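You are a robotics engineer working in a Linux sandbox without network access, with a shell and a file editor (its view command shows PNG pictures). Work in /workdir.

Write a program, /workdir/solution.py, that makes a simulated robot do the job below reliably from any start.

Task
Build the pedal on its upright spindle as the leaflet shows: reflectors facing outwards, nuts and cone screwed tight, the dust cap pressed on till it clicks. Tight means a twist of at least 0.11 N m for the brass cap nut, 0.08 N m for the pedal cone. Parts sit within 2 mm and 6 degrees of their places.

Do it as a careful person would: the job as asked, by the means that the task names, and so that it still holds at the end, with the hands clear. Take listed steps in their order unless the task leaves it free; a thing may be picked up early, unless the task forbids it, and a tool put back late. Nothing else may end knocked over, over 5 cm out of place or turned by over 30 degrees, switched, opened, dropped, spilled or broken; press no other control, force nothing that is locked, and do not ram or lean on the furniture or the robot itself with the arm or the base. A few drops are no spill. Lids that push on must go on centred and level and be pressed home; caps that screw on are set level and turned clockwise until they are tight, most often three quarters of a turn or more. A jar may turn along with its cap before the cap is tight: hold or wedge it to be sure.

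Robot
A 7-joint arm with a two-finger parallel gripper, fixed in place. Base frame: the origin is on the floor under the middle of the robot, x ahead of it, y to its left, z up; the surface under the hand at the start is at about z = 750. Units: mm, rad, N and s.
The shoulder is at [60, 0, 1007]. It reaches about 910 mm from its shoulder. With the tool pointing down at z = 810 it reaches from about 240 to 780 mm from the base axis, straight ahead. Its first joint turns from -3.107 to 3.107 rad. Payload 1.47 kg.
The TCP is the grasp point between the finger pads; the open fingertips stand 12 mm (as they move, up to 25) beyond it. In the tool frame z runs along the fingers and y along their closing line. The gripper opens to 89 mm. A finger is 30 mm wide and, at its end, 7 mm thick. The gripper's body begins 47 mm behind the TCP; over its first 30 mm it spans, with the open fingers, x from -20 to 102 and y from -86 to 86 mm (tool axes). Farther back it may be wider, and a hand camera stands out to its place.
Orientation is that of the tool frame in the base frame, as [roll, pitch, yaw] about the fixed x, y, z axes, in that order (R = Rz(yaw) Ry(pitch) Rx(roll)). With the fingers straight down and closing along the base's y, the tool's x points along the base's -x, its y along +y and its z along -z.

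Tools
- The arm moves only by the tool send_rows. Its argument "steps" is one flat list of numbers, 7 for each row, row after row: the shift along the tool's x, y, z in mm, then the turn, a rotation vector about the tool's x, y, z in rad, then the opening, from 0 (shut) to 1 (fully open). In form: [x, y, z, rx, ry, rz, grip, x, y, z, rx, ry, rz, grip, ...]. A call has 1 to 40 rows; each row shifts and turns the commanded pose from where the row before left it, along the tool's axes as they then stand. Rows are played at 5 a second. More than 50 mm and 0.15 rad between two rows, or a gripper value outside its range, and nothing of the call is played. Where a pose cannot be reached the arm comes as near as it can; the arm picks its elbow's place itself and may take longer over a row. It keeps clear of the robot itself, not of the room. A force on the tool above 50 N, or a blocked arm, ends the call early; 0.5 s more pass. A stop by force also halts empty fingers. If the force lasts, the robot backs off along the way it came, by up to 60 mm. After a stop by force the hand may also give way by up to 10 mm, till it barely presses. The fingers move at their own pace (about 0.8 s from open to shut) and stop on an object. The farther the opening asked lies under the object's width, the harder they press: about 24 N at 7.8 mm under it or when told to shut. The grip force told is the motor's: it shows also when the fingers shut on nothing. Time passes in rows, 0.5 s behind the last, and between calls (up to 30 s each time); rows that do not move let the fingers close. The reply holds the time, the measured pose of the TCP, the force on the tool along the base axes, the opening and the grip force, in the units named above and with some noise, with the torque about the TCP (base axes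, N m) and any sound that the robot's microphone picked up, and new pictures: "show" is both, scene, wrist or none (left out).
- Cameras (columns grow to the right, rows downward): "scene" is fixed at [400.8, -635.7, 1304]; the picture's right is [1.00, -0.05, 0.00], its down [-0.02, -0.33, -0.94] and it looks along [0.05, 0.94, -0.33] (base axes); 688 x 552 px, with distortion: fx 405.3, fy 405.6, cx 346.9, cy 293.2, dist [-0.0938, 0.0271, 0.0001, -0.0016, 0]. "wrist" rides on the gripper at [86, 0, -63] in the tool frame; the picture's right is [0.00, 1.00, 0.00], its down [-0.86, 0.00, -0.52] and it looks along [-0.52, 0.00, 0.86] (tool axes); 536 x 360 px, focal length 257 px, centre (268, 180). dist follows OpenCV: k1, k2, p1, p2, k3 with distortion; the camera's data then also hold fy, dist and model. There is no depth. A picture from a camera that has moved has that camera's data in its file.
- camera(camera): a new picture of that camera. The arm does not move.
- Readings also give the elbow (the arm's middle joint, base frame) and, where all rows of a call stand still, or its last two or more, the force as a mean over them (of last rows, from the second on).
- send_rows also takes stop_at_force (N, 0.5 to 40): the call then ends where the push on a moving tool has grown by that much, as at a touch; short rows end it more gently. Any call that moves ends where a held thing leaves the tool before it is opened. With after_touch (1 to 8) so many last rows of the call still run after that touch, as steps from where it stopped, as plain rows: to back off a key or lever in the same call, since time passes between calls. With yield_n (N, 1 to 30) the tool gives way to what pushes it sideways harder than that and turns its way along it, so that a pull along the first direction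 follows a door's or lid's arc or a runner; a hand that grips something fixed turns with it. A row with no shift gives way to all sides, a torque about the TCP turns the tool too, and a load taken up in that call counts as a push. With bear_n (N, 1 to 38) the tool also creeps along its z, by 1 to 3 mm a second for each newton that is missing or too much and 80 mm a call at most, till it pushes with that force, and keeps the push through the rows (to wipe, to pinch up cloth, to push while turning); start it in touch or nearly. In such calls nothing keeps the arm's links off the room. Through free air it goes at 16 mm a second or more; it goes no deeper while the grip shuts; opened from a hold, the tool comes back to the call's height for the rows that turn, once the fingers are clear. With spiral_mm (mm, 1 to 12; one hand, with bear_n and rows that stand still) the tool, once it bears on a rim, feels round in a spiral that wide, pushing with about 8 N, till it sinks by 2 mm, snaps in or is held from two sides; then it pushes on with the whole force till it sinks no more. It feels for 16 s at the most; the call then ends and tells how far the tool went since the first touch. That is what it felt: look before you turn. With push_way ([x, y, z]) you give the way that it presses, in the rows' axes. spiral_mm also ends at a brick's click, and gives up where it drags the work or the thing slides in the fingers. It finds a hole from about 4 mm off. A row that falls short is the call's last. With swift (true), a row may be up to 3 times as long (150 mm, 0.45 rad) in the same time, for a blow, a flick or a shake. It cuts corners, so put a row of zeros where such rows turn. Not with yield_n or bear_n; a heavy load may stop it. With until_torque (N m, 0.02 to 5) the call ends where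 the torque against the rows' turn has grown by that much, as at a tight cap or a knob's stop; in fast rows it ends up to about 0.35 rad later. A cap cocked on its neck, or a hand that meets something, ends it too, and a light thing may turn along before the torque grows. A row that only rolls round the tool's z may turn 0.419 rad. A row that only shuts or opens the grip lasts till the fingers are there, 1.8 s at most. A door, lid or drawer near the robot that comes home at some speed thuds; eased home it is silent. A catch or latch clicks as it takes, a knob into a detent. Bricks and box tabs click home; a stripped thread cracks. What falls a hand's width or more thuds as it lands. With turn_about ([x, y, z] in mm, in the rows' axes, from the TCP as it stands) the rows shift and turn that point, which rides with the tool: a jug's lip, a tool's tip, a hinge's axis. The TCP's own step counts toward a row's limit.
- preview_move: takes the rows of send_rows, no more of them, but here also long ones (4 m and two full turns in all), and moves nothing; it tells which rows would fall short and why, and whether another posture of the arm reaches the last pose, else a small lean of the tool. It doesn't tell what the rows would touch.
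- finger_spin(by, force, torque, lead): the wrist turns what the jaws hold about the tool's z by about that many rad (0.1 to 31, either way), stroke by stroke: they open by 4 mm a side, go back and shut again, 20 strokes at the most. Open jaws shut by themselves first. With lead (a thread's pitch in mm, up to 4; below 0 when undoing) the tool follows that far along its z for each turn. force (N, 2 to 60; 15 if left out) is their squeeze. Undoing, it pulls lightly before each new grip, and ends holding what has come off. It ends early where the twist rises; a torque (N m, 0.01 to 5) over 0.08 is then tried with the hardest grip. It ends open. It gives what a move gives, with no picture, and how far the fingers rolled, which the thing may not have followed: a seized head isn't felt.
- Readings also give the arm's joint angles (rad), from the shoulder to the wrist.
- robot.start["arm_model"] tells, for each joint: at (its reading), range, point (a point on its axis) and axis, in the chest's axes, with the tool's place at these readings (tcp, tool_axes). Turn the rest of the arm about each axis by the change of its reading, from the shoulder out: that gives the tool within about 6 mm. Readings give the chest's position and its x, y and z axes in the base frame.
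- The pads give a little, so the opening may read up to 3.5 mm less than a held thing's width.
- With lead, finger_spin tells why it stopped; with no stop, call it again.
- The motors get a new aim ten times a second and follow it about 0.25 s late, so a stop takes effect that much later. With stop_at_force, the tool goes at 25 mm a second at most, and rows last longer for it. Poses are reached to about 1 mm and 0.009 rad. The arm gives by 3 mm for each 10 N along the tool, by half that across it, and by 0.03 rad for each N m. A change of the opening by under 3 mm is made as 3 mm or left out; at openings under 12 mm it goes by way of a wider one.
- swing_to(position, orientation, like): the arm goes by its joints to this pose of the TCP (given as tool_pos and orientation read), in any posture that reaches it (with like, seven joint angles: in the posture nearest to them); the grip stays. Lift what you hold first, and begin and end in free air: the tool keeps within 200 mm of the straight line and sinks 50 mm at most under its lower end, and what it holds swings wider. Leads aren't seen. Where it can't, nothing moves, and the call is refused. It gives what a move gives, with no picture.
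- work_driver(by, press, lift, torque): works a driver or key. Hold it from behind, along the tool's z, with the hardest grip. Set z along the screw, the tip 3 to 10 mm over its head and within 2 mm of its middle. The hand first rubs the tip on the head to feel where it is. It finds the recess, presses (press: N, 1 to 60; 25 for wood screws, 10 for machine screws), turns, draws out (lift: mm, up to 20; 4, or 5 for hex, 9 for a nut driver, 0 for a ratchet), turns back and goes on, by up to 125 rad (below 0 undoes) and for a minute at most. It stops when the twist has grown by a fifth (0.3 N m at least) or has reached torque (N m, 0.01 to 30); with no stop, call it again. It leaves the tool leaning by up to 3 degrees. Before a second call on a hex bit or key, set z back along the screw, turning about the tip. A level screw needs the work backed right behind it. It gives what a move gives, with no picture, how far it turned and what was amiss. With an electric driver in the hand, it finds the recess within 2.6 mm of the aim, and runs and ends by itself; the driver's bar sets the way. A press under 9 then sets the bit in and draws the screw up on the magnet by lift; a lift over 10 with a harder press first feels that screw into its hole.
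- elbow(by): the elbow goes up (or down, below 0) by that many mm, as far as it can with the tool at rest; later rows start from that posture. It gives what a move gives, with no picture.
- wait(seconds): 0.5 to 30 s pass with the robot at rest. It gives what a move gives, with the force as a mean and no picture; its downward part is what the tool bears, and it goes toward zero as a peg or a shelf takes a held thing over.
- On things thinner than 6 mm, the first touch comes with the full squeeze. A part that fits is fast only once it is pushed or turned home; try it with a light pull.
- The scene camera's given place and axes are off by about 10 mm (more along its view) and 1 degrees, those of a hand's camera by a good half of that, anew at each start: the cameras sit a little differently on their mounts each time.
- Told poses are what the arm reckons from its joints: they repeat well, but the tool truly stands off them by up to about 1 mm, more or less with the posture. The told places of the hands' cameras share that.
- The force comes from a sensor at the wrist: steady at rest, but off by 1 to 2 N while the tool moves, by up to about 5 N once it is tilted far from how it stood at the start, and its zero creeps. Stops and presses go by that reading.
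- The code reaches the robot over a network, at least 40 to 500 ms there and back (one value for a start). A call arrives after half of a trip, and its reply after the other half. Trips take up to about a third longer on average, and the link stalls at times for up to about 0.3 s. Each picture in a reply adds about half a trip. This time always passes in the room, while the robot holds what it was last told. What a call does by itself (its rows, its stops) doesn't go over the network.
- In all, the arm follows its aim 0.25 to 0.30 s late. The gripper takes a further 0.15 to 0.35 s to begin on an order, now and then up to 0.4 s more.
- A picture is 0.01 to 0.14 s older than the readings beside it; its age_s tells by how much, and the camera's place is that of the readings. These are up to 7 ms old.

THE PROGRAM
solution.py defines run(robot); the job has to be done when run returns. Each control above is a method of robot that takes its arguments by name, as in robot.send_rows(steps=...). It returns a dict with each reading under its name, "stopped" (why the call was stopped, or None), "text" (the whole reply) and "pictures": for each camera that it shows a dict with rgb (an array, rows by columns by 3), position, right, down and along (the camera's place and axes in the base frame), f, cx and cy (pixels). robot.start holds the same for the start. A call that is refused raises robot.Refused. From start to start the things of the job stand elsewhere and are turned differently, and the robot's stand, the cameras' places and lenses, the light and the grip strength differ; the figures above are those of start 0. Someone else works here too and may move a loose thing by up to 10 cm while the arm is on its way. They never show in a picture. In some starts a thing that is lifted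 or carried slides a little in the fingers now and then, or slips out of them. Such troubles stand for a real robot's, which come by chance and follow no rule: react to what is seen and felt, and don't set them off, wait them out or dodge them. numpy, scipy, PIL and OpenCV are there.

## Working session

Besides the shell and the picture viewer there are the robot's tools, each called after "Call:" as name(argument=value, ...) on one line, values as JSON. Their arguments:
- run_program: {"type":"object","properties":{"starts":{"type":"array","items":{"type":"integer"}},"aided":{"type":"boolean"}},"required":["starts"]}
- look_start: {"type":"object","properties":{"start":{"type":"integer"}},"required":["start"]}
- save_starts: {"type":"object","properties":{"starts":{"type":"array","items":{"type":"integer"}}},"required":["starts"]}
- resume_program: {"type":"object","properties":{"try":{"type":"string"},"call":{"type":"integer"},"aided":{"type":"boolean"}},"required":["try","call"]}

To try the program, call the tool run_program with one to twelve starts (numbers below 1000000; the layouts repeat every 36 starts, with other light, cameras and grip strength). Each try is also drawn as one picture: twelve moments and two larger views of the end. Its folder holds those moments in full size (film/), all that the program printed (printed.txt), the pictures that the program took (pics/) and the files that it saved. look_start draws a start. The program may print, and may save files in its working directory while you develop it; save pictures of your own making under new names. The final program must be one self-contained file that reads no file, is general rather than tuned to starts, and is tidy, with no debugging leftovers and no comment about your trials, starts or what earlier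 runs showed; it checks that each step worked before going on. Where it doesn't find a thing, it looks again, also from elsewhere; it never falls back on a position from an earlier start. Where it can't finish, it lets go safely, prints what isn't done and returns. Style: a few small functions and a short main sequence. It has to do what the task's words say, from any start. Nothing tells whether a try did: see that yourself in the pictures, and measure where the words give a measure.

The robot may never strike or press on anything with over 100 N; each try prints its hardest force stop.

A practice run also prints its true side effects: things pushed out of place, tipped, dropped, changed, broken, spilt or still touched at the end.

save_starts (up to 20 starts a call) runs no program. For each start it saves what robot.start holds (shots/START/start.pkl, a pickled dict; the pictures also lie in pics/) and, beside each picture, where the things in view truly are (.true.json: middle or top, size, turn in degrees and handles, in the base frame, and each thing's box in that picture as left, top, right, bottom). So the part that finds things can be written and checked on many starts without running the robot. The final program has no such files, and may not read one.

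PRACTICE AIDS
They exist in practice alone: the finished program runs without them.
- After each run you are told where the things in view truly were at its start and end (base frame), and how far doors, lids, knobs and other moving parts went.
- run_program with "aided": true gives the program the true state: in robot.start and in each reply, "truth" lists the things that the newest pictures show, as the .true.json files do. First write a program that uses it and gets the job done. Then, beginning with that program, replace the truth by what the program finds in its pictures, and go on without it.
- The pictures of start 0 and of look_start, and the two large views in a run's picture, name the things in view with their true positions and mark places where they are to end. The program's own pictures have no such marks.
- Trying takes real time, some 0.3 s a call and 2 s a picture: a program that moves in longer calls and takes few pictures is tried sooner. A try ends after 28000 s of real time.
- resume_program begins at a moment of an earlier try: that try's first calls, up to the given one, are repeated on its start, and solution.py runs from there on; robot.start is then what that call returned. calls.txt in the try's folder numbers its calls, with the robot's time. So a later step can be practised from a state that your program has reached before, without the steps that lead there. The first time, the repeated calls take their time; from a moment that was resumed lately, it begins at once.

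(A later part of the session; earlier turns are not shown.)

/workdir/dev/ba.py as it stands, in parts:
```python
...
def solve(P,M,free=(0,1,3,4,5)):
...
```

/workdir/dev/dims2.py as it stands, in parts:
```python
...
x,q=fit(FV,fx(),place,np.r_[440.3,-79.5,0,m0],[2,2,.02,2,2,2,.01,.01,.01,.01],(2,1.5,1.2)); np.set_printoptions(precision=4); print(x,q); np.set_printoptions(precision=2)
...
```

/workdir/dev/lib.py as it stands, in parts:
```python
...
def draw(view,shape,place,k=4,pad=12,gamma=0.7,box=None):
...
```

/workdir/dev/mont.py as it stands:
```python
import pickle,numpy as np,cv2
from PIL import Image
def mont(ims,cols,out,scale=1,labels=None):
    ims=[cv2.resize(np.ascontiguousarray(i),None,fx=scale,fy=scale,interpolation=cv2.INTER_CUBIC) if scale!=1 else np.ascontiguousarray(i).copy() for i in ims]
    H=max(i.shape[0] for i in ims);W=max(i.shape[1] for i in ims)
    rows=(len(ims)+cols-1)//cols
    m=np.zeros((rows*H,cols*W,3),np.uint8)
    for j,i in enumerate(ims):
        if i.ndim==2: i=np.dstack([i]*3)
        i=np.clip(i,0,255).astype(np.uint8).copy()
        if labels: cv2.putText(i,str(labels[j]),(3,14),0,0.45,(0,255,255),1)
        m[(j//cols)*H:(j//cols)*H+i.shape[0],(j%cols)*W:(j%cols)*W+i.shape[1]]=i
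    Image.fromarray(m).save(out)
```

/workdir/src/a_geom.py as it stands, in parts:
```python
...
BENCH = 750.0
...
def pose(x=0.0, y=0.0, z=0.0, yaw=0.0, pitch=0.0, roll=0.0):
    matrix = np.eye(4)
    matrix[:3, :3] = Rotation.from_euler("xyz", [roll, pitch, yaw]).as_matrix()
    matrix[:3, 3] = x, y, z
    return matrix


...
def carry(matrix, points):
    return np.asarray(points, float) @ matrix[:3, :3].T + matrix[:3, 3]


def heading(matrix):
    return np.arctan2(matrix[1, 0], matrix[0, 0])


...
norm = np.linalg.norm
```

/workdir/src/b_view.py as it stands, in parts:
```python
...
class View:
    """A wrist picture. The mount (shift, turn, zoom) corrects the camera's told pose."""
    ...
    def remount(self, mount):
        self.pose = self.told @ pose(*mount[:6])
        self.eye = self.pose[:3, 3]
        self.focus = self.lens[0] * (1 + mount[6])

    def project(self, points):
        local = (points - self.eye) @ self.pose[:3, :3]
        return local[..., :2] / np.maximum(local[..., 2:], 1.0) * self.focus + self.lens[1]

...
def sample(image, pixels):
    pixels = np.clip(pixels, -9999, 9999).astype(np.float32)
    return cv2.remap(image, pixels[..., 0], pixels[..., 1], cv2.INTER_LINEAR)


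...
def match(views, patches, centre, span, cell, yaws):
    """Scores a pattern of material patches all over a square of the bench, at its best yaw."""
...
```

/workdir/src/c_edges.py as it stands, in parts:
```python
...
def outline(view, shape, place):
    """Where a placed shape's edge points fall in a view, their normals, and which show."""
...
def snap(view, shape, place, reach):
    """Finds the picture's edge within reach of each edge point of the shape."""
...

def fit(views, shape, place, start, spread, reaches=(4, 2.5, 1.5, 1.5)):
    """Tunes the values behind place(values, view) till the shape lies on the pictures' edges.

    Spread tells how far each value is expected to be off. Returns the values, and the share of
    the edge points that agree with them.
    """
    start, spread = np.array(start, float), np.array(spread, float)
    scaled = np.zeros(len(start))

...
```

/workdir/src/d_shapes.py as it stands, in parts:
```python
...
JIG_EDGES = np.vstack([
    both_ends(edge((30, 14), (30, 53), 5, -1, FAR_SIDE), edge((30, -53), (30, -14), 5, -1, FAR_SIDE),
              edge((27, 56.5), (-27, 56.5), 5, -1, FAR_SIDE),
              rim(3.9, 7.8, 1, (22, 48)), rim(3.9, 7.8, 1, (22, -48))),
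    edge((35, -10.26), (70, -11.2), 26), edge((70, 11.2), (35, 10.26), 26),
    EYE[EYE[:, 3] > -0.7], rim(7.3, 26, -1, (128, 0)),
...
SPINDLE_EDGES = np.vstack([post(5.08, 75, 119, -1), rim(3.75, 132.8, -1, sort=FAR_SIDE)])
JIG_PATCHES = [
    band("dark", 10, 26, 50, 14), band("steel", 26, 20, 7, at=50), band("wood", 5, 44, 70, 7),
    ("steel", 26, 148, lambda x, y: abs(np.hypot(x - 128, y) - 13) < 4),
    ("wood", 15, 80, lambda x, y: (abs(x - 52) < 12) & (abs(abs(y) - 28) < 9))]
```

```bash
cd /workdir && cat src/d_shapes.py src/e_arm.py dev/run_survey.py dev/lib.py dev/base.py
```

```text
# ---------------------------------------------------------------- the fixture and the parts

SPINDLE_TOP = 133.0
ROD_AT = 31.0

EYE = rim(19.35, 26, at=(128, 0))
JIG_EDGES = np.vstack([
    both_ends(edge((30, 14), (30, 53), 5, -1, FAR_SIDE), edge((30, -53), (30, -14), 5, -1, FAR_SIDE),
              edge((27, 56.5), (-27, 56.5), 5, -1, FAR_SIDE),
              rim(3.9, 7.8, 1, (22, 48)), rim(3.9, 7.8, 1, (22, -48))),
    edge((35, -10.26), (70, -11.2), 26), edge((70, 11.2), (35, 10.26), 26),
    EYE[EYE[:, 3] > -0.7], rim(7.3, 26, -1, (128, 0)),
    rim(4.3, 30.7, 1, (83.1, 18.1)), rim(4.3, 30.7, 1, (83.1, -18.1))])
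SPINDLE_EDGES = np.vstack([post(5.08, 75, 119, -1), rim(3.75, 132.8, -1, sort=FAR_SIDE)])
JIG_PATCHES = [
    band("dark", 10, 26, 50, 14), band("steel", 26, 20, 7, at=50), band("wood", 5, 44, 70, 7),
    ("steel", 26, 148, lambda x, y: abs(np.hypot(x - 128, y) - 13) < 4),
    ("wood", 15, 80, lambda x, y: (abs(x - 52) < 12) & (abs(abs(y) - 28) < 9))]


# ---------------------------------------------------------------- the arm

FULL_WIDTH = 88.8
SHOULDER = np.array([60.0, 0.0, 1007.0])
CAMERA = np.array([86.0, 0.0, -63.0])
CAMERA_LEAN = 0.544


class Trouble(Exception):
    """A step that did not work."""


def tip_of(width):
    """How far the fingertips stand beyond the TCP at this opening."""
    return np.sqrt(55 ** 2 - (width / 2 - 9) ** 2) - 30


def bearing(point):
    return np.arctan2(point[1] - SHOULDER[1], point[0] - SHOULDER[0])


def twist_of(tool):
    """The wrist's turn in this pose, from where the camera is on the far side."""
    return wrap(np.arctan2(tool[0, 1], -tool[1, 1]) - bearing(tool[:3, 3] - 247 * tool[:3, 2]))


def lean_of(tool):
    return np.arctan2(tool[2, 0], -tool[2, 2])


def in_reach(tool, spare=12):
    flange = tool[:3, 3] - 247 * tool[:3, 2] - SHOULDER
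    axial = flange @ tool[:3, 2]
    stretch = np.hypot(np.sqrt(flange @ flange - axial ** 2) - 76, axial)
    return 170 < stretch < 649 - spare and abs(twist_of(tool)) < 2.75


class Arm:
    """Moves the tool to poses in the base frame, and keeps track of the commanded one."""

    def __init__(self, robot):
        self.robot = robot
        self.mount = np.zeros(7)
        self.width = FULL_WIDTH
        self.note(robot.start)

    def note(self, reply):
        self.reply = reply
        self.tool = pose(*reply["tool_pos"], *reply["orientation"][::-1])
        self.aim = self.tool.copy()
        return reply

    def play(self, poses, widths=None, **options):
        """Sends one row for each pose. Returns why the call was stopped, or None."""
        path = [self.aim, *poses]
        widths = widths or [self.width] * len(poses)
        steps = []
        for last, this, width in zip(path, poses, widths):
            row = inverse(last) @ this
            steps += [*row[:3, 3], *Rotation.from_matrix(row[:3, :3]).as_rotvec(),
                      width / FULL_WIDTH]
        self.width = widths[-1]
        stopped = self.note(self.robot.send_rows(steps=np.round(steps, 6).tolist(), **options))["stopped"]
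        aim = path[-1].copy()
        if stopped:
            way = aim[:3, 3] - path[0][:3, 3]
            aim[:3, 3] += way * ((self.tool - aim)[:3, 3] @ way) / (way @ way + 1e-9)
        turn = Rotation.from_matrix(aim[:3, :3].T @ self.tool[:3, :3]).magnitude()
        if norm((self.tool - aim)[:3, 3]) < 2 and turn < 0.012:
            self.aim = aim + 0.25 * (self.tool - aim) * [0, 0, 0, 1]
        return stopped

    def move(self, goal, step=40.0, rest=0, **options):
        """Goes in a straight line, turning the wrist the way round that its joint allows."""
        start = self.aim
        turn = twist_of(goal) - twist_of(start) + wrap(bearing(goal[:3, 3]) - bearing(start[:3, 3]))
        direct = Rotation.from_matrix(goal[:3, :3] @ start[:3, :3].T).as_rotvec()
        turn = direct[2] + 2 * np.pi * np.round((turn - direct[2]) / (2 * np.pi))
        rest_turn = Rotation.from_matrix((pose(yaw=turn) @ start)[:3, :3].T @ goal[:3, :3]).as_rotvec()
        way = (goal - start)[:3, 3]
        count = int(max(norm(way) / step, (abs(turn) + norm(rest_turn)) / 0.145)) + 1
        poses = []
        for share in np.arange(1, count + 1) / count:
            between = pose(yaw=share * turn) @ start
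            between[:3, :3] = between[:3, :3] @ Rotation.from_rotvec(share * rest_turn).as_matrix()
            between[:3, 3] = start[:3, 3] + share * way
            poses.append(between)
        poses += [goal] * rest
        while len(poses) > 40:
            stopped = self.play(poses[:36], **{k: v for k, v in options.items() if k != "show"})
            if stopped:
                return stopped
            poses = poses[36:]
        return self.play(poses, **options)

    def go(self, goal, **options):
        """A move through free air."""
        stopped = self.move(goal, **options)
        if stopped:
            raise Trouble(f"the arm was stopped: {stopped}")

    def grip(self, width):
        self.play([self.aim] * 3, [width] * 3)
        return self.reply["opening"]

    def look(self, goal=None):
        """Goes to the pose, comes to rest and takes a wrist picture."""
        self.go(self.aim if goal is None else goal, rest=1, show="wrist")
        view = View(self.reply, self.mount)
        view.tool = self.tool
        half = self.reply["opening"] / 2
        tip = tip_of(2 * half)
        for side in (-1, 1):
            view.hide(carry(self.tool, [(x, side * y, z) for x in (-16, 16) for y, z in (
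                (half + 1, tip + 1), (half + 9, tip + 1), (half + 1, -45), (half + 42, -40))]))
        return view

    def straighten(self):
        """Brings the elbow back over the line from the shoulder to the wrist."""
        joints = list(self.reply["joint angles"])
        if abs(joints[2]) > 0.25:
            like = [bearing(self.tool[:3, 3]), 0.2, 0, joints[3], 0, joints[5], -twist_of(self.tool)]
            self.note(self.robot.swing_to(position=self.reply["tool_pos"],
                                          orientation=self.reply["orientation"],
                                          like=[float(angle) for angle in like]))


def overhead(point, height, yaw):
    """The tool's pose with the camera looking straight down from that height over a point."""
    tool = tool_pose([point[0], point[1], BENCH + height], yaw, CAMERA_LEAN)
    return tool @ pose(*-CAMERA)


import pickle
LOG=[]
def keep(arm,tag):
    r=dict(arm.reply); LOG.append((tag,r))
def run(robot):
    np.set_printoptions(precision=4,suppress=True,linewidth=150)
    arm=Arm(robot)
    az=bearing(arm.tool[:3,3])
    if az>0.9: az=0.9
    best=(0,None)
    for d in (0,0.6,-0.6):
        c=SHOULDER[:2]+480*np.array([np.cos(az+d),np.sin(az+d)])
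        goal=overhead(c,420,az+d)
        if d==0:
            arm.note(robot.swing_to(position=goal[:3,3].tolist(),orientation=Rotation.from_matrix(goal[:3,:3]).as_euler('xyz').tolist(),like=[float(az),0.,0.,1.6,0.,2.,0.]))
        v=arm.look(goal); keep(arm,'find')
        f=match([v],JIG_PATCHES,c,440,4,np.radians(np.arange(0,360,5)))
        print([round(float(s),2) for s,p in f[:3]])
        if f and f[0][0]>best[0]: best=f[0]
        if best[0]>0.75: break
    jig=best[1]; print(jig[:2,3],np.degrees(heading(jig)))
    yaw=heading(jig)
    for y in (-380,-190,0,190,380):
        c=carry(jig,[20,y,0]); goal=overhead(c,340,yaw)
        for k in range(20):
            if in_reach(goal): break
            goal[:2,3]-=10*np.array([np.cos(bearing(c)),np.sin(bearing(c))])
        arm.look(goal); keep(arm,'survey'); print(k,arm.reply['joint angles'],arm.tool[:3,3]-goal[:3,3])
    az=bearing(jig[:3,3])
    for tw,z,lean in ((1.6,250,0),(1.6,172,0),(0,172,0),(0,250,0),(-1.6,250,0),(-1.6,172,0),(-0.8,185,-0.4),(0.8,185,0.3)):
        arm.look(tool_pose(carry(jig,[0,0,z]),az+tw,lean)); keep(arm,'cal'); print(arm.reply['joint angles'],arm.tool[:3,3]-arm.aim[:3,3])
    pickle.dump(LOG,open('log.pkl','wb'))
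    sc=robot.start['pictures']['scene']
    if abs(sc['position'][1]+490.3)<0.2:
        for w in (89,24):
            arm.width=w
            arm.go(tool_pose([440,-200,1150],0.0)); arm.go(tool_pose([420,-330,1300],0.0,0),rest=4,show='scene'); keep(arm,'grip')
        arm.go(tool_pose([420,-330,1300],1.57,0),rest=4,show='scene'); keep(arm,'grip')
    pickle.dump(LOG,open('log.pkl','wb'))
import sys,pickle,json,time,glob
sys.path.insert(0,'/workdir/dev')
exec(''.join(open(f).read() for f in sorted(glob.glob('/workdir/src/[a-y]_*.py'))))
from mont import mont
np.set_printoptions(precision=3,suppress=True,linewidth=170)
def draw(view,shape,place,k=4,pad=12,gamma=0.7,box=None):
    px,n,sh=outline(view,shape,place)
    ok=(px[:,0]>0)&(px[:,0]<536)&(px[:,1]>0)&(px[:,1]<360)
    if box is None:
        if not ok.any(): return np.zeros((10,10,3),np.uint8)
        lo=np.maximum(px[ok].min(0)-pad,0).astype(int); hi=np.minimum(px[ok].max(0)+pad,[536,360]).astype(int)
    else: lo=np.array(box[:2]);hi=np.array(box[2:])
    im=np.clip(255*(view.rgb[lo[1]:hi[1],lo[0]:hi[0]]/255)**gamma,0,255).astype(np.uint8)
    im=cv2.resize(im,None,fx=k,fy=k,interpolation=cv2.INTER_CUBIC)
    for p,s in zip(px,sh):
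        q=((p-lo+0.5)*k-0.5)*16
        if s: cv2.circle(im,(int(q[0]),int(q[1])),14,(0,255,0),-1,cv2.LINE_AA,4)
    return im
Rt=np.array([[0,1,0],[-0.8558,0,-0.5174],[-0.5174,0,0.8558]])
def from_ba(x):
    e=Rotation.from_rotvec(x[3:6]).as_euler('xyz'); return np.r_[Rt@x[:3],e[::-1],x[6]]
def fitdims(views,make,d0,place,x0,sp,dsp,reaches=(4,2.5,1.5,1.5,1.2)):
    d0=np.array(d0,float);x=np.r_[x0,d0];n=len(x0); s0=x.copy(); sp=np.r_[sp,dsp]
    for reach in reaches:
        marks=[snap(v,make(x[n:]),place(x[:n],v),reach) for v in views]; w=np.concatenate([m[2] for m in marks])
        def f(y): return np.r_[w*np.concatenate([((outline(v,make(y[n:]),place(y[:n],v))[0]-m[0])*m[1]).sum(1) for v,m in zip(views,marks)]),0.3*(y-s0)/sp]
        o=least_squares(f,x,loss='cauchy',f_scale=0.25*reach,x_scale=sp,max_nfev=12); x=o.x
    e=o.fun[:len(w)][w>0.5]
    return x[:n],x[n:],np.median(abs(e)),np.mean(abs(e)<0.7)
def line(a,b,z,n,shade=0,sort=0):
    al=np.subtract(b,a); out=al[1]/norm(al),-al[0]/norm(al)
    return np.array([[*p,z,*out,sort,shade] for p in np.linspace(a,b,n)])
def circ(r,z,n,shade=0,at=(0,0),sort=0):
    t=np.linspace(0,2*np.pi,n,endpoint=False)
    return np.array([[at[0]+r*c,at[1]+r*s,z,c,s,sort,shade] for c,s in zip(np.cos(t),np.sin(t))])
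import numpy as np, pickle, json, cv2
from scipy.spatial.transform import Rotation as Rot
from scipy.optimize import least_squares
def rot(r): return Rot.from_euler('xyz', r['orientation']).as_matrix()
def down(yaw, pitch=0.0):
    return Rot.from_euler('z', yaw).as_matrix() @ np.diag([1.,-1,-1]) @ Rot.from_euler('y', pitch).as_matrix()
CAM=np.array([86.,0,-63]); CA=np.array([[0,1,0],[-0.8558,0,-0.5174],[-0.5174,0,0.8558]]).T
class Arm:
    def __init__(s, robot):
        s.robot=robot; s.r=robot.start; s.g=1.0; s.m=robot.start.get('arm_model'); s.chest=np.array(s.r['chest position'])
    @property
    def p(s): return np.array(s.r['tool_pos'],float)
    @property
    def R(s): return rot(s.r)
    def fk(s,q):
        m=s.m; p=np.array(m['tcp']); R=np.array(m['tool_axes']).T
        for i in range(6,-1,-1):
            T=cv2.Rodrigues(np.array(m['axis'][i])*(q[i]-m['at'][i]))[0]
            p=m['point'][i]+T@(p-m['point'][i]); R=T@R
        return p+s.chest,R
    def ik(s,p,R):
        az=np.arctan2(p[1],p[0]-60); yaw=np.arctan2(R[1,1],R[0,1])+np.pi/2
        q0=np.array([az,0.2,0,1.3,0,1.2,np.clip((az-yaw+np.pi)%(2*np.pi)-np.pi,-2.9,2.9)])
        def f(q):
            pp,RR=s.fk(q); return np.r_[pp-p,200*cv2.Rodrigues(R.T@RR)[0].ravel(),20*q[2]]
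        lim=np.array(s.m['range'])
        o=least_squares(f,q0,bounds=(lim[:,0]+.05,lim[:,1]-.05),max_nfev=40)
        return o.x,np.linalg.norm(o.fun[:6])
    def rows(s,p,R,g=None,step=45,ang=0.14):
        g=s.g if g is None else g
        p=np.array(p,float)
        rv=Rot.from_matrix(s.R.T@R).as_rotvec()
        n=max(1,int(np.ceil(max(np.linalg.norm(p-s.p)/step,np.linalg.norm(rv)/ang))))
        out=[];Rc=s.R
        for i in range(n):
            out+= list(Rc.T@(p-s.p)/n)+list(rv/n)+[g]
            Rc=Rc@Rot.from_rotvec(rv/n).as_matrix()
        return [float(x) for x in out]
    def move(s,p,R=None,g=None,step=45,still=0,**k):
        R=s.R if R is None else R
        rows=s.rows(p,R,g,step)
        if g is not None: s.g=g
        s.r=s.robot.send_rows(steps=rows+[0,0,0,0,0,0,s.g]*still,**k)
        return s.r
    def swing(s,p,R):
        q,e=s.ik(np.array(p,float),R)
        s.r=s.robot.swing_to(position=[float(x) for x in p],orientation=[float(x) for x in Rot.from_matrix(R).as_euler('xyz')],like=[float(x) for x in q])
        return s.r
def campose(target, along, rightv, dist):
    along=np.array(along,float); along/=np.linalg.norm(along)
    r=np.array(rightv,float); r-=along*(r@along); r/=np.linalg.norm(r)
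    C=np.array([r,np.cross(along,r),along]).T
    R=C@np.linalg.inv(CA); R=Rot.from_matrix(R).as_matrix()
    return np.array(target)-along*dist-R@CAM, R
LOG=[]
def shot(a,tag,show='wrist'):
    r=a.r=a.robot.send_rows(steps=[0,0,0,0,0,0,a.g]*2,show=show)
    LOG.append((tag,r)); print(tag,r['tool_pos'],r['orientation'],r['joint angles'],r['stopped'])
    pickle.dump(LOG,open('log.pkl','wb'))
```

View /workdir/start0/pics/000_scene.png

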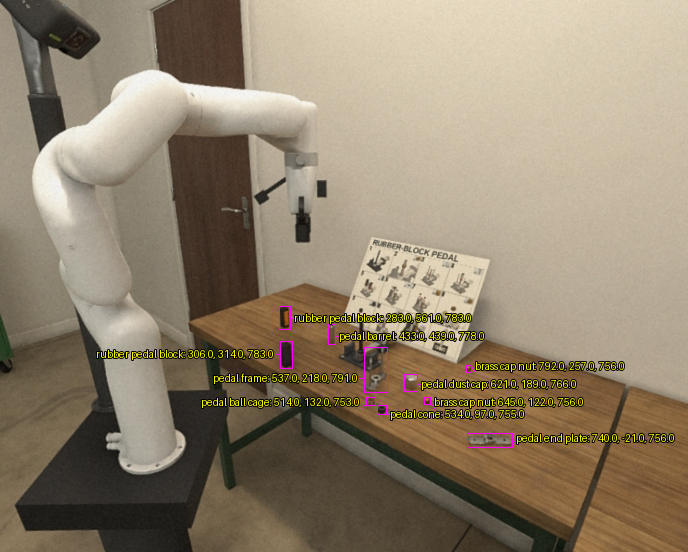

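```bash
cd /workdir && cat dev/mont.py; cat runs/010_start35/printed.txt | head -40; ls runs/010_start35 pics | head -60; python3 -c "
import pickle
L=pickle.load(open('runs/010_start35/log.pkl','rb'))
print([t for t,r in L]); r=L[2][1]; print(r.keys()); print(r['truth']); print(r['text'])
s=pickle.load(open('shots/0/start.pkl','rb')); print(s['arm_model'])
"
```

```text
import pickle,numpy as np,cv2
from PIL import Image
def mont(ims,cols,out,scale=1,labels=None):
    ims=[cv2.resize(np.ascontiguousarray(i),None,fx=scale,fy=scale,interpolation=cv2.INTER_CUBIC) if scale!=1 else np.ascontiguousarray(i).copy() for i in ims]
    H=max(i.shape[0] for i in ims);W=max(i.shape[1] for i in ims)
    rows=(len(ims)+cols-1)//cols
    m=np.zeros((rows*H,cols*W,3),np.uint8)
    for j,i in enumerate(ims):
        if i.ndim==2: i=np.dstack([i]*3)
        i=np.clip(i,0,255).astype(np.uint8).copy()
        if labels: cv2.putText(i,str(labels[j]),(3,14),0,0.45,(0,255,255),1)
        m[(j//cols)*H:(j//cols)*H+i.shape[0],(j%cols)*W:(j%cols)*W+i.shape[1]]=i
    Image.fromarray(m).save(out)
[0.55, 0.52, 0.51]
[0.73, 0.58, 0.57]
[0.6, 0.52, 0.5]
[544.4727 291.0913] 45.00000000000001
0 [2.433, -1.063, -1.892, 1.1, -0.7, 1.068, -0.555] [ 0.3611 -1.1563  0.716 ]
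0 [2.119, -0.778, -1.696, 1.857, -0.724, 0.738, -0.164] [ 0.5114 -0.2066  0.916 ]
0 [1.995, -0.517, -1.415, 2.218, -0.702, 0.548, 0.204] [1.0617 0.3431 0.516 ]
0 [2.04, -0.274, -1.117, 2.29, -0.646, 0.496, 0.59] [0.512  0.1929 1.116 ]
0 [2.21, 0.112, -0.963, 2.084, -0.314, 0.525, 0.728] [0.7623 0.3426 0.716 ]
[1.311, 0.475, -0.991, 1.541, 0.408, 1.342, -1.861] [ 0.0205 -0.1435  0.375 ]
[1.311, 0.534, -0.948, 1.696, 0.475, 1.154, -1.906] [ 0.0205 -0.2935  0.075 ]
[1.468, 0.71, -1.216, 1.679, 0.702, 1.253, -0.44] [ 0.3205 -0.3685  0.375 ]
[1.456, 0.649, -1.278, 1.522, 0.625, 1.433, -0.389] [ 0.0205 -0.1435  0.45  ]
[1.503, 0.871, -1.518, 1.496, 0.869, 1.578, 1.087] [ 0.0205 -0.2935  0.075 ]
[1.534, 0.948, -1.449, 1.648, 0.953, 1.426, 1.033] [-0.3545 -0.2935 -0.525 ]
[1.038, 0.888, -1.087, 1.206, 0.89, 1.836, 0.328] [-0.2045 -0.8185 -0.15  ]
[1.435, 0.424, -1.1, 1.894, 0.761, 0.991, -1.342] [0.2455 0.0065 0.45  ]
pics:
a.png
b.png
leaf0.png
leaf1.png
leaf2.png
scenes0.png
scenes1.png
wrists.png

runs/010_start35:
calls.txt
film
film.png
log.pkl
pics
printed.txt
solution.py
['find', 'find', 'find', 'survey', 'survey', 'survey', 'survey', 'survey', 'cal', 'cal', 'cal', 'cal', 'cal', 'cal', 'cal', 'cal']
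dict_keys(['stopped', 'text', 'clock', 'tool_pos', 'orientation', 'contact_force', 'ft_torque', 'opening', 'gripper_force', 'joint angles', 'elbow', "joints allow a turn about the tool's z of", 'chest position', 'chest axes', 'truth', 'pictures'])
[{'name': 'pedal ball cage', 'centre': [379.0, 273.0, 753.0], 'size': [19.0, 19.0, 7.0], 'yaw': -77.0, 'tilt': 0, 'foot_top_z': [750.0, 757.0]}, {'name': 'pedal frame', 'centre': [213.0, 542.0, 791.0], 'size': [88.0, 25.0, 83.0], 'yaw': -8.0, 'tilt': 0, 'foot_top_z': [750.0, 833.0]}, {'name': 'pedal barrel', 'centre': [563.0, 389.0, 778.0], 'size': [19.0, 19.0, 57.0], 'yaw': -165.0, 'tilt': 0, 'foot_top_z': [750.0, 807.0]}, {'name': 'rubber pedal block', 'centre': [356.0, 492.0, 783.0], 'size': [23.0, 24.0, 66.0], 'yaw': -128.0, 'tilt': 0, 'foot_top_z': [750.0, 816.0]}, {'name': 'rubber pedal block', 'centre': [285.0, 370.0, 783.0], 'size': [23.0, 24.0, 66.0], 'yaw': -5.0, 'tilt': 0, 'foot_top_z': [750.0, 816.0]}, {'name': 'pedal end plate', 'centre': [908.0, 22.0, 756.0], 'size': [88.0, 25.0, 12.0], 'yaw': 43.0, 'tilt': 0, 'foot_top_z': [750.0, 763.0]}, {'name': 'brass cap nut', 'centre': [448.0, 250.0, 756.0], 'size': [15.0, 15.0, 13.0], 'yaw': 36.0, 'tilt': 0, 'foot_top_z': [750.0, 763.0]}, {'name': 'brass cap nut', 'centre': [448.0, 190.0, 756.0], 'size': [15.0, 15.0, 13.0], 'yaw': -124.0, 'tilt': 0, 'foot_top_z': [750.0, 763.0]}, {'name': 'pedal dust cap', 'centre': [766.0, 148.0, 766.0], 'size': [31.0, 31.0, 32.0], 'yaw': -120.0, 'tilt': 0, 'foot_top_z': [750.0, 781.0]}]
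clock: 13.0
tool_pos: [352.8, -326.3, 1071.4]
orientation: [-3.137, -0.539, -0.843]
contact_force: [0.0, -0.2, 0.0]
ft_torque: [0.02, 0.0, 0.0]
opening: 88.7
gripper_force: 0.1
joint angles: [0.218, -0.836, -0.803, 2.377, -0.883, 0.988, 0.646]
elbow: [-120.0, -78.9, 1231.1]
joints allow a turn about the tool's z of: [3.84, -3.84]
chest position: [-0.1, 0.1, 1006.9]
chest axes: [[1.0, 0.0, 0.0], [0.0, 1.0, 0.0], [0.0, 0.0, 1.0]]
{'at': [0.70529, -0.19373, 0.03665, 1.81026, 0.00716, 1.52507, -2.4], 'range': [[-3.05433, 3.05433], [-2.02458, 2.05949], [-3.05433, 3.05433], [-0.05236, 3.15905], [-3.05433, 3.05433], [-1.65806, 3.10669], [-3.05433, 3.05433]], 'point': [[60.0, 0.0, 0.0], [60.0, 0.0, 0.0], [17.1, -36.6, 287.5], [55.0, -1.7, 297.6], [309.7, 232.0, 359.3], [309.7, 232.0, 359.3], [365.8, 283.3, 262.3]], 'axis': [[0.0, 0.0, 1.0], [-0.6483, 0.7614, 0.0], [-0.1466, -0.1248, 0.9813], [-0.6752, 0.7376, -0.007], [0.7371, 0.6743, -0.0458], [-0.675, 0.7378, 0.0001], [-0.0001, 0.0, -1.0]], 'slides': [False, False, False, False, False, False, False], 'tcp': [365.7, 283.3, 112.5], 'tool_axes': [[-1.0, 0.0007, 0.0001], [0.0007, 1.0, 0.0], [-0.0001, 0.0, -1.0]]}
```

```bash
cd /workdir && python3 -c "
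import pickle,numpy as np,cv2
L=pickle.load(open('runs/010_start35/log.pkl','rb'))
ims=[r['pictures']['wrist']['rgb'] for t,r in L if 'wrist' in r['pictures']]
im=np.vstack([np.hstack(ims[i:i+3]) for i in (1,4,7)])
cv2.imwrite('pics/m.png',im[:,:,::-1])
"
```

```text
(no output)
```

View /workdir/pics/m.png

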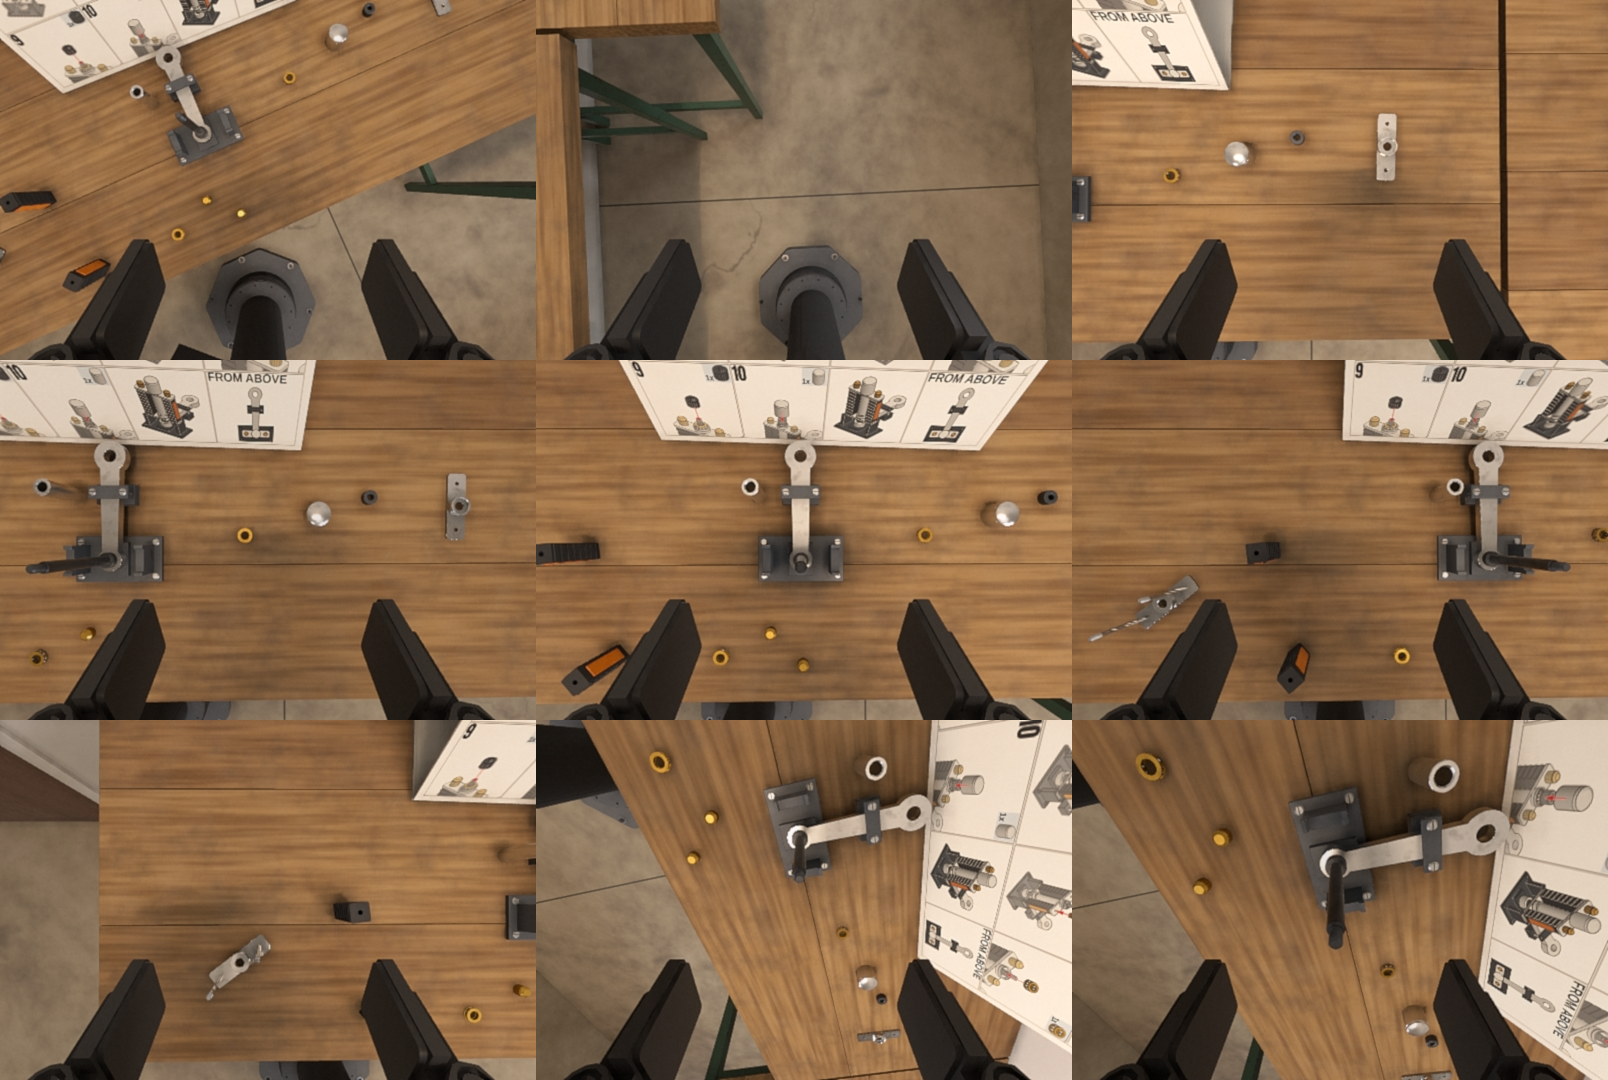

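```bash
cd /workdir && cat dev/dims2.py; cat dev/t_fix.py; python3 - <<'E'
import json,glob,numpy as np
for s in range(36):
    t=[json.load(open(f)) for f in glob.glob(f'shots/{s}/pics/*.true.json')]
    things=[x for tt in t for x in (tt if isinstance(tt,list) else tt.get('things',[]))]
    l=[x for x in things if 'leaflet' in x['name']]
    import pickle
    st=pickle.load(open(f'shots/{s}/start.pkl','rb'))
    if l:
        c=np.array(l[0]['centre'][:2]); y=np.radians(l[0]['yaw'])
        print(s,c,l[0]['yaw'],st['tool_pos'],round(st['orientation'][2],2))
E
```

```text
exec(open('dev/lib.py').read())
L=pickle.load(open('runs/007_start6/log.pkl','rb'))+pickle.load(open('runs/008_start6/log.pkl','rb'))
m0=np.array([2.326,2.672,3.762,-0.0021,-0.0003,0.009,0.007])
V=[View(r,m0) for t,r in L]
for v in V: v.clear[232:,:160]=0; v.clear[232:,370:]=0
FV=[v for v,(t,r) in zip(V,L) if t=='fix']
def fx():
    return np.vstack([both_ends(line((30,-53),(30,53),5,50,-1,1),line((27,56.5),(-27,56.5),5,30,-1,1)),
      circ(19.35,26,80,0,(128,0))[abs(np.linspace(0,360,80,endpoint=False)-180)>45],circ(7.3,26,36,-1,(128,0)),line((35,-10.26),(70,-11.2),26,24),line((70,11.2),(35,10.26),26,24),
      post(5.08,75,119,-1),circ(3.75,132.8,24,-1,sort=1),
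      *[circ(3.9,7.8,16,1,(a*22,b*48)) for a in(-1,1) for b in (-1,1)],*[circ(4.3,30.7,16,1,(83.1,b*18.1)) for b in (-1,1)]])
def place(x,v): v.remount(x[3:]); return pose(x[0],x[1],750,x[2])
x,q=fit(FV,fx(),place,np.r_[440.3,-79.5,0,m0],[2,2,.02,2,2,2,.01,.01,.01,.01],(2,1.5,1.2)); np.set_printoptions(precision=4); print(x,q); np.set_printoptions(precision=2)
for v in V: v.remount(x[3:])
def place(x,v): return pose(x[0],x[1],750,x[2])
ims=[]
def go(name,idx,make,d0,x0,show,k=5):
    x,d,e,q=fitdims([V[i] for i in idx],make,d0,place,x0,[2,2,.03],[1]*len(d0),(3,2.5,1.5,1.5,1.2)); print(name,x,d,round(e,2),round(q,2))
    for i in show: ims.append(draw(V[i],make(d),place(x,V[i]),k))
go('cage',[24,25,34],lambda d:np.vstack([circ(d[0],d[2],48),circ(d[1],d[2],30,-1)]),[9.6,5.75,6.8],[370.4,-292.6,0],[24])
go('barrel',[18,19],lambda d:np.vstack([circ(d[0],d[2],48),circ(d[1],d[2]-1,30,-1)]),[9.5,5.7,57],[502.5,227,0],[18])
go('nut',[26,27,35],lambda d:np.vstack([circ(d[0],d[1],24),np.array([[0,0,z,s*d[2],0,2,0] for z in range(1,9) for s in(-1,1)]),circ(d[3],d[4],30,sort=1)]),[4.7,13,7.3,7.4,8.7],[462,-424,0],[26,35])
go('cap',[28,29,36],lambda d:np.vstack([circ(d[0],d[1],64)]),[14.6,28],[337.5,-415.5,0],[28],4)
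go('block',[14,15,16,17],lambda d:np.vstack([circ(d[0],d[1],16,-1),both_ends(line((d[2],-8),(d[2],8),d[1],12),line((8,d[3]),(-8,d[3]),d[1],12))]),[2.7,66,11,11],[495,82,np.radians(-115)],[14],4)
go('cone',[3,5,9,11,13,1],lambda d:np.vstack([circ(d[0],d[1],40,-1),circ(d[2],d[1],20,-1)]),[9,11,3.7],[559.3,-112.8,0],[11,5],8)
def pl(d): return np.vstack([both_ends(line((d[0],-8),(d[0],8),d[2],10),line((40,d[1]),(16,d[1]),d[2],16),line((-16,d[1]),(-40,d[1]),d[2],16),circ(d[3],d[2],16,-1,(d[4],0))),circ(d[5],d[6],28,-1),circ(d[7],d[8],40,sort=1)])
go('plate',[20,21,1,5,7,14,15],pl,[44,12,3,2.6,31,5.7,8,12.3,12],[436,13,np.radians(156.5)],[20],3)
def fr(d): return np.vstack([both_ends(line((d[0],-8),(d[0],8),d[2],10),line((40,d[1]),(16,d[1]),d[2],16),line((-16,d[1]),(-40,d[1]),d[2],16),np.array([[d[4],0,z,s*d[3],0,2,0] for z in range(10,70,3) for s in(-1,1)]),circ(d[8],d[9],12,0,(d[4],0),1)),circ(d[5],d[6],28,-1),circ(d[7],d[6],40)])
go('frame',[22,23,3,5,7,9,11,13],fr,[44,12,3,2.3,31,5.7,9,12.3,1.5,82.5],[353,-97,np.radians(-105)],[23],3)
ims.append(draw(V[11],fr([44,12,3,2.3,31,5.7,9,12.3,1.5,82.5])[:0:1000],pose(),7,box=(420,70,480,120)))
mont(ims,4,'pics/a.png')
import sys,pickle,json,time; sys.path.insert(0,'dev')
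exec(open('src/a_geom.py').read()+open('src/b_view.py').read())
from mont import mont
FIX=[band('dark',10,26,50,14),band('steel',27,22,8,at=50),ring('steel',27,9,17,at=0),band('wood',10,42,68,7),band('wood',15,14,32,14,at=50)]
FIX[2]=('steel',27,150,lambda x,y: abs(np.hypot(x-128,y)-13)<4)
FIX[4]=('wood',15,80,lambda x,y: (abs(x-52)<12)&(abs(abs(y)-28)<9))
out={}
for i in list(range(38))+[72]:
    d=pickle.load(open(f'shots/{i}/start.pkl','rb')); v=View(d,np.zeros(7)); t=time.time()
    f=match([v],FIX,d['tool_pos'],600,4,np.radians(np.arange(0,360,6)))
    th=[t for c in ('scene','wrist') for t in json.load(open(f'shots/{i}/pics/000_{c}.true.json'))['things']]
    if not f: print(i,'none'); continue
    F=f[0][1]; loc=lambda t: carry(inverse(F),t['centre'])[:2].round()
    U=np.array([loc(t) for t in th if 'leaflet' not in t['name']])
    print(i,[round(float(s),2) for s,p in f[:3]],F[:2,3].round(),round(np.degrees(heading(F))),'parts u',U[:,0].min(),U[:,0].max(),'v',U[:,1].min(),U[:,1].max(),[(loc(t),t['yaw']+90) for t in th if 'leaflet' in t['name']][:1],round(time.time()-t,1))
6 [694. -80.] -90.0 [397.3, -151.9, 1135.6] 3.14
7 [525. 517.] -48.0 [408.3, 203.7, 1119.7] -3.14
8 [472. 563.] -44.0 [275.0, 422.1, 1110.7] -3.14
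12 [ 693. -151.] -91.0 [401.8, -229.7, 1069.7] -3.14
16 [ 433. -537.] -135.0 [352.3, -300.5, 1107.3] -3.14
23 [663. 440.] -47.0 [371.6, 275.9, 1128.3] -3.14
29 [689. 363.] -45.0 [418.4, 196.9, 1060.6] 3.14
31 [554. 550.] -45.0 [277.7, 394.1, 1079.9] 3.14
32 [631. 557.] -44.0 [357.8, 396.4, 1092.3] -3.14
33 [642. 467.] -47.0 [370.1, 278.1, 1091.6] -3.14
```

```bash
cd /workdir && python3 - <<'E'
s=open('src/c_edges.py').read()
a=s.index('def fit(views')
s=s[:a]+'''def nudge(view, shape, place, span):
    """The level shift of a placed shape, within span, that lays it best on a view's edges."""
    line = np.linspace(-span, span, 21)
    shifts = np.array([(x, y, 0) for x in line for y in line])
    pixels, normal, shows = outline(view, shape, place)
    points = carry(place, shape[:, :3])
    spots = pixels + view.project(points + shifts[:, None]) - view.project(points)
    step = sample(view.tone, spots - normal) - sample(view.tone, spots + normal)
    strength = np.minimum(norm(step, axis=2), 0.6) * (step.sum(2) * shape[:, 6] >= 0)
    return pose(*shifts[np.argmax(strength @ shows)]) @ place


def fit(views, shape, place, start, spread, span=0):
    """Tunes the values behind place(values, view) till the shape lies on the pictures' edges.

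    Spread tells how far each value is expected to be off, span how far off each view may show
    the shape at first. Returns the values, and the share of the edge points that agree with them.
    """
    start, spread = np.array(start, float), np.array(spread, float)
    scaled = np.zeros(len(start))

    def misfit(scaled):
        values = start + scaled * spread
        return np.concatenate([
            ((outline(view, shape, place(values, view))[0] - found) * normal).sum(1)
            for view, (found, normal, _, _) in zip(views, marks)])

    for reach in (3.5, 2.5, 1.5, 1.5):
        marks = []
        for view in views:
            guess = place(start + scaled * spread, view)
            marks.append(snap(view, shape, nudge(view, shape, guess, span) if span else guess, reach))
        weight = np.concatenate([mark[2] for mark in marks])
        error = misfit(scaled)
        slope = np.array([(misfit(scaled + 1e-3 * unit) - error) / 1e-3
                          for unit in np.eye(len(start))]).T
        change = np.zeros(len(start))
        for scale in np.geomspace(reach + span, 0.25 * reach, 8):
            trust = weight / (1 + ((error + slope @ change) / scale) ** 2)
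            change = -np.linalg.solve(slope.T * trust @ slope + np.eye(len(start)),
                                      slope.T @ (trust * error) + scaled)
        scaled, span = scaled + change, 0
    agree = (weight > 0.3) & (abs(misfit(scaled)) < 0.7)
    return start + scaled * spread, agree.sum() / max(sum(mark[3].sum() for mark in marks), 12)
'''
open('src/c_edges.py','w').write(s)
E
cat > dev/t_cal.py <<'E'
exec(open('dev/lib.py').read())
np.set_printoptions(precision=4)
def mk(r,m):
    v=View(r,m); v.clear[232:,:170]=0; v.clear[232:,360:]=0; return v
for f in sys.argv[1:]:
    L=pickle.load(open(f,'rb'))
    best=(0,)
    for t,r in L:
        if t=='find':
            v=mk(r,np.zeros(7)); m=match([v],JIG_PATCHES,v.eye,440,4,np.radians(np.arange(0,360,5)))
            if m and m[0][0]>best[0]: best=(*m[0],v)
    s,j,v=best
    x,q=fit([v],JIG_EDGES,lambda x,v:pose(x[0],x[1],BENCH,x[2]),[*j[:2,3],heading(j)],[5,5,.1],5); print(s,x,q)
    V=[mk(r,np.zeros(7)) for t,r in L if t=='cal']
    def place(x,v): v.remount(x[4:]); return pose(*x[:4])
    t=time.time()
    sp=[8,8,1,.03,5,5,5,.01,.01,.01,.01]
    x,q=fit(V,JIG_EDGES,place,np.r_[x[:2],BENCH,x[2],np.zeros(7)],sp,15); print(x,q)
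    S=np.vstack([JIG_EDGES,SPINDLE_EDGES])
    x,q=fit(V,S,place,x,sp); print(x,q,time.time()-t)
    for v in V: v.remount(x[4:])
    for v in V: print(fit([v],JIG_EDGES,lambda y,v:pose(y[0],y[1],x[2],y[2]),x[[0,1,3]],[5,5,.1])[0]-x[[0,1,3]],fit([v],SPINDLE_EDGES,lambda y,v:pose(y[0],y[1],x[2],x[3]),x[[0,1]],[1,1])[0]-x[:2])
    mont([draw(v,S,pose(*x[:4]),2) for v in V],4,'pics/a.png')
E
python3 dev/t_cal.py runs/010_start6/log.pkl runs/010_start35/log.pkl
```

```text
0.82492405 [440.9413 -75.3106  -0.0008] 0.6076294277929155
[440.4915 -79.5155 749.6849   0.0053   2.0408   2.4173   5.7403  -0.0043   0.0018   0.0088  -0.0026] 0.6168354872511351
[440.4969 -79.4789 749.6737   0.0055   1.9383   2.5459   5.6625  -0.0049   0.0022   0.0093  -0.0021] 0.6381175095001461 0.4483463764190674
[-0.0469 -0.054  -0.0004] [ 0.0312 -0.0403]
[-0.0794  0.0257 -0.0001] [-0.0188  0.0659]
[-0.0687 -0.021  -0.0005] [0.0646 0.0862]
[ 0.2011  0.1459 -0.0029] [0.2628 0.1375]
[-0.0782 -0.0915  0.0007] [-1.0944 -0.0852]
[ 0.0775 -0.0408  0.0015] [ 0.0718 -0.0389]
[ 0.094  -0.0548  0.0005] [-0.3365  0.3057]
[ 0.0536  0.0266 -0.0004] [0.363  0.1033]
0.7236812 [540.8211 292.6028   0.782 ] 0.8010899182561307
[544.9909 289.6507 750.6436   0.7849   0.9212   0.1072  -3.1481  -0.0026   0.0107   0.0082   0.    ] 0.5957004160887656
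[544.8804 289.6609 750.9124   0.7845   0.4026   0.315   -3.5578  -0.0024   0.0124   0.0084   0.0011] 0.6159209761766414 0.41709041595458984
[ 0.2216 -0.0824  0.0008] [-0.6712 -0.6525]
[ 0.1997 -0.0371  0.0013] [ 0.0535 -0.1938]
[-0.0197  0.2882 -0.0001] [-0.0722  0.2935]
[-0.0261  0.0365 -0.    ] [-0.2282 -0.024 ]
[0.4632 0.0908 0.0026] [-0.4439 -0.538 ]
[-0.3325 -0.7691  0.0026] [-0.1458 -0.717 ]
[-0.1711  0.283  -0.0059] [-0.4667  0.0202]
[ 0.0067 -0.0069  0.0005] [0.1658 0.0198]
```

```bash
cd /workdir && python3 - <<'E'
import pickle
for s in list(range(0,37,3)):
    st=pickle.load(open(f'shots/{s}/start.pkl','rb'))
    w=st['pictures']['wrist']; print(s,{k:v for k,v in w.items() if k not in('rgb','position','right','down','along')},w['rgb'].shape)
E
```

```text
0 {'f': 257.4, 'cx': 268.0, 'cy': 180.0, 'age_s': 0.03} (360, 536, 3)
3 {'f': 257.4, 'cx': 268.0, 'cy': 180.0, 'age_s': 0.036} (360, 536, 3)
6 {'f': 257.4, 'cx': 268.0, 'cy': 180.0, 'age_s': 0.017} (360, 536, 3)
9 {'f': 257.4, 'cx': 268.0, 'cy': 180.0, 'age_s': 0.032} (360, 536, 3)
12 {'f': 257.4, 'cx': 268.0, 'cy': 180.0, 'age_s': 0.113} (360, 536, 3)
15 {'f': 257.4, 'cx': 268.0, 'cy': 180.0, 'age_s': 0.02} (360, 536, 3)
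18 {'f': 257.4, 'cx': 268.0, 'cy': 180.0, 'age_s': 0.033} (360, 536, 3)
21 {'f': 257.4, 'cx': 268.0, 'cy': 180.0, 'age_s': 0.023} (360, 536, 3)
24 {'f': 257.4, 'cx': 268.0, 'cy': 180.0, 'age_s': 0.032} (360, 536, 3)
27 {'f': 257.4, 'cx': 268.0, 'cy': 180.0, 'age_s': 0.03} (360, 536, 3)
30 {'f': 257.4, 'cx': 268.0, 'cy': 180.0, 'age_s': 0.014} (360, 536, 3)
33 {'f': 257.4, 'cx': 268.0, 'cy': 180.0, 'age_s': 0.034} (360, 536, 3)
36 {'f': 257.4, 'cx': 268.0, 'cy': 180.0, 'age_s': 0.03} (360, 536, 3)
```

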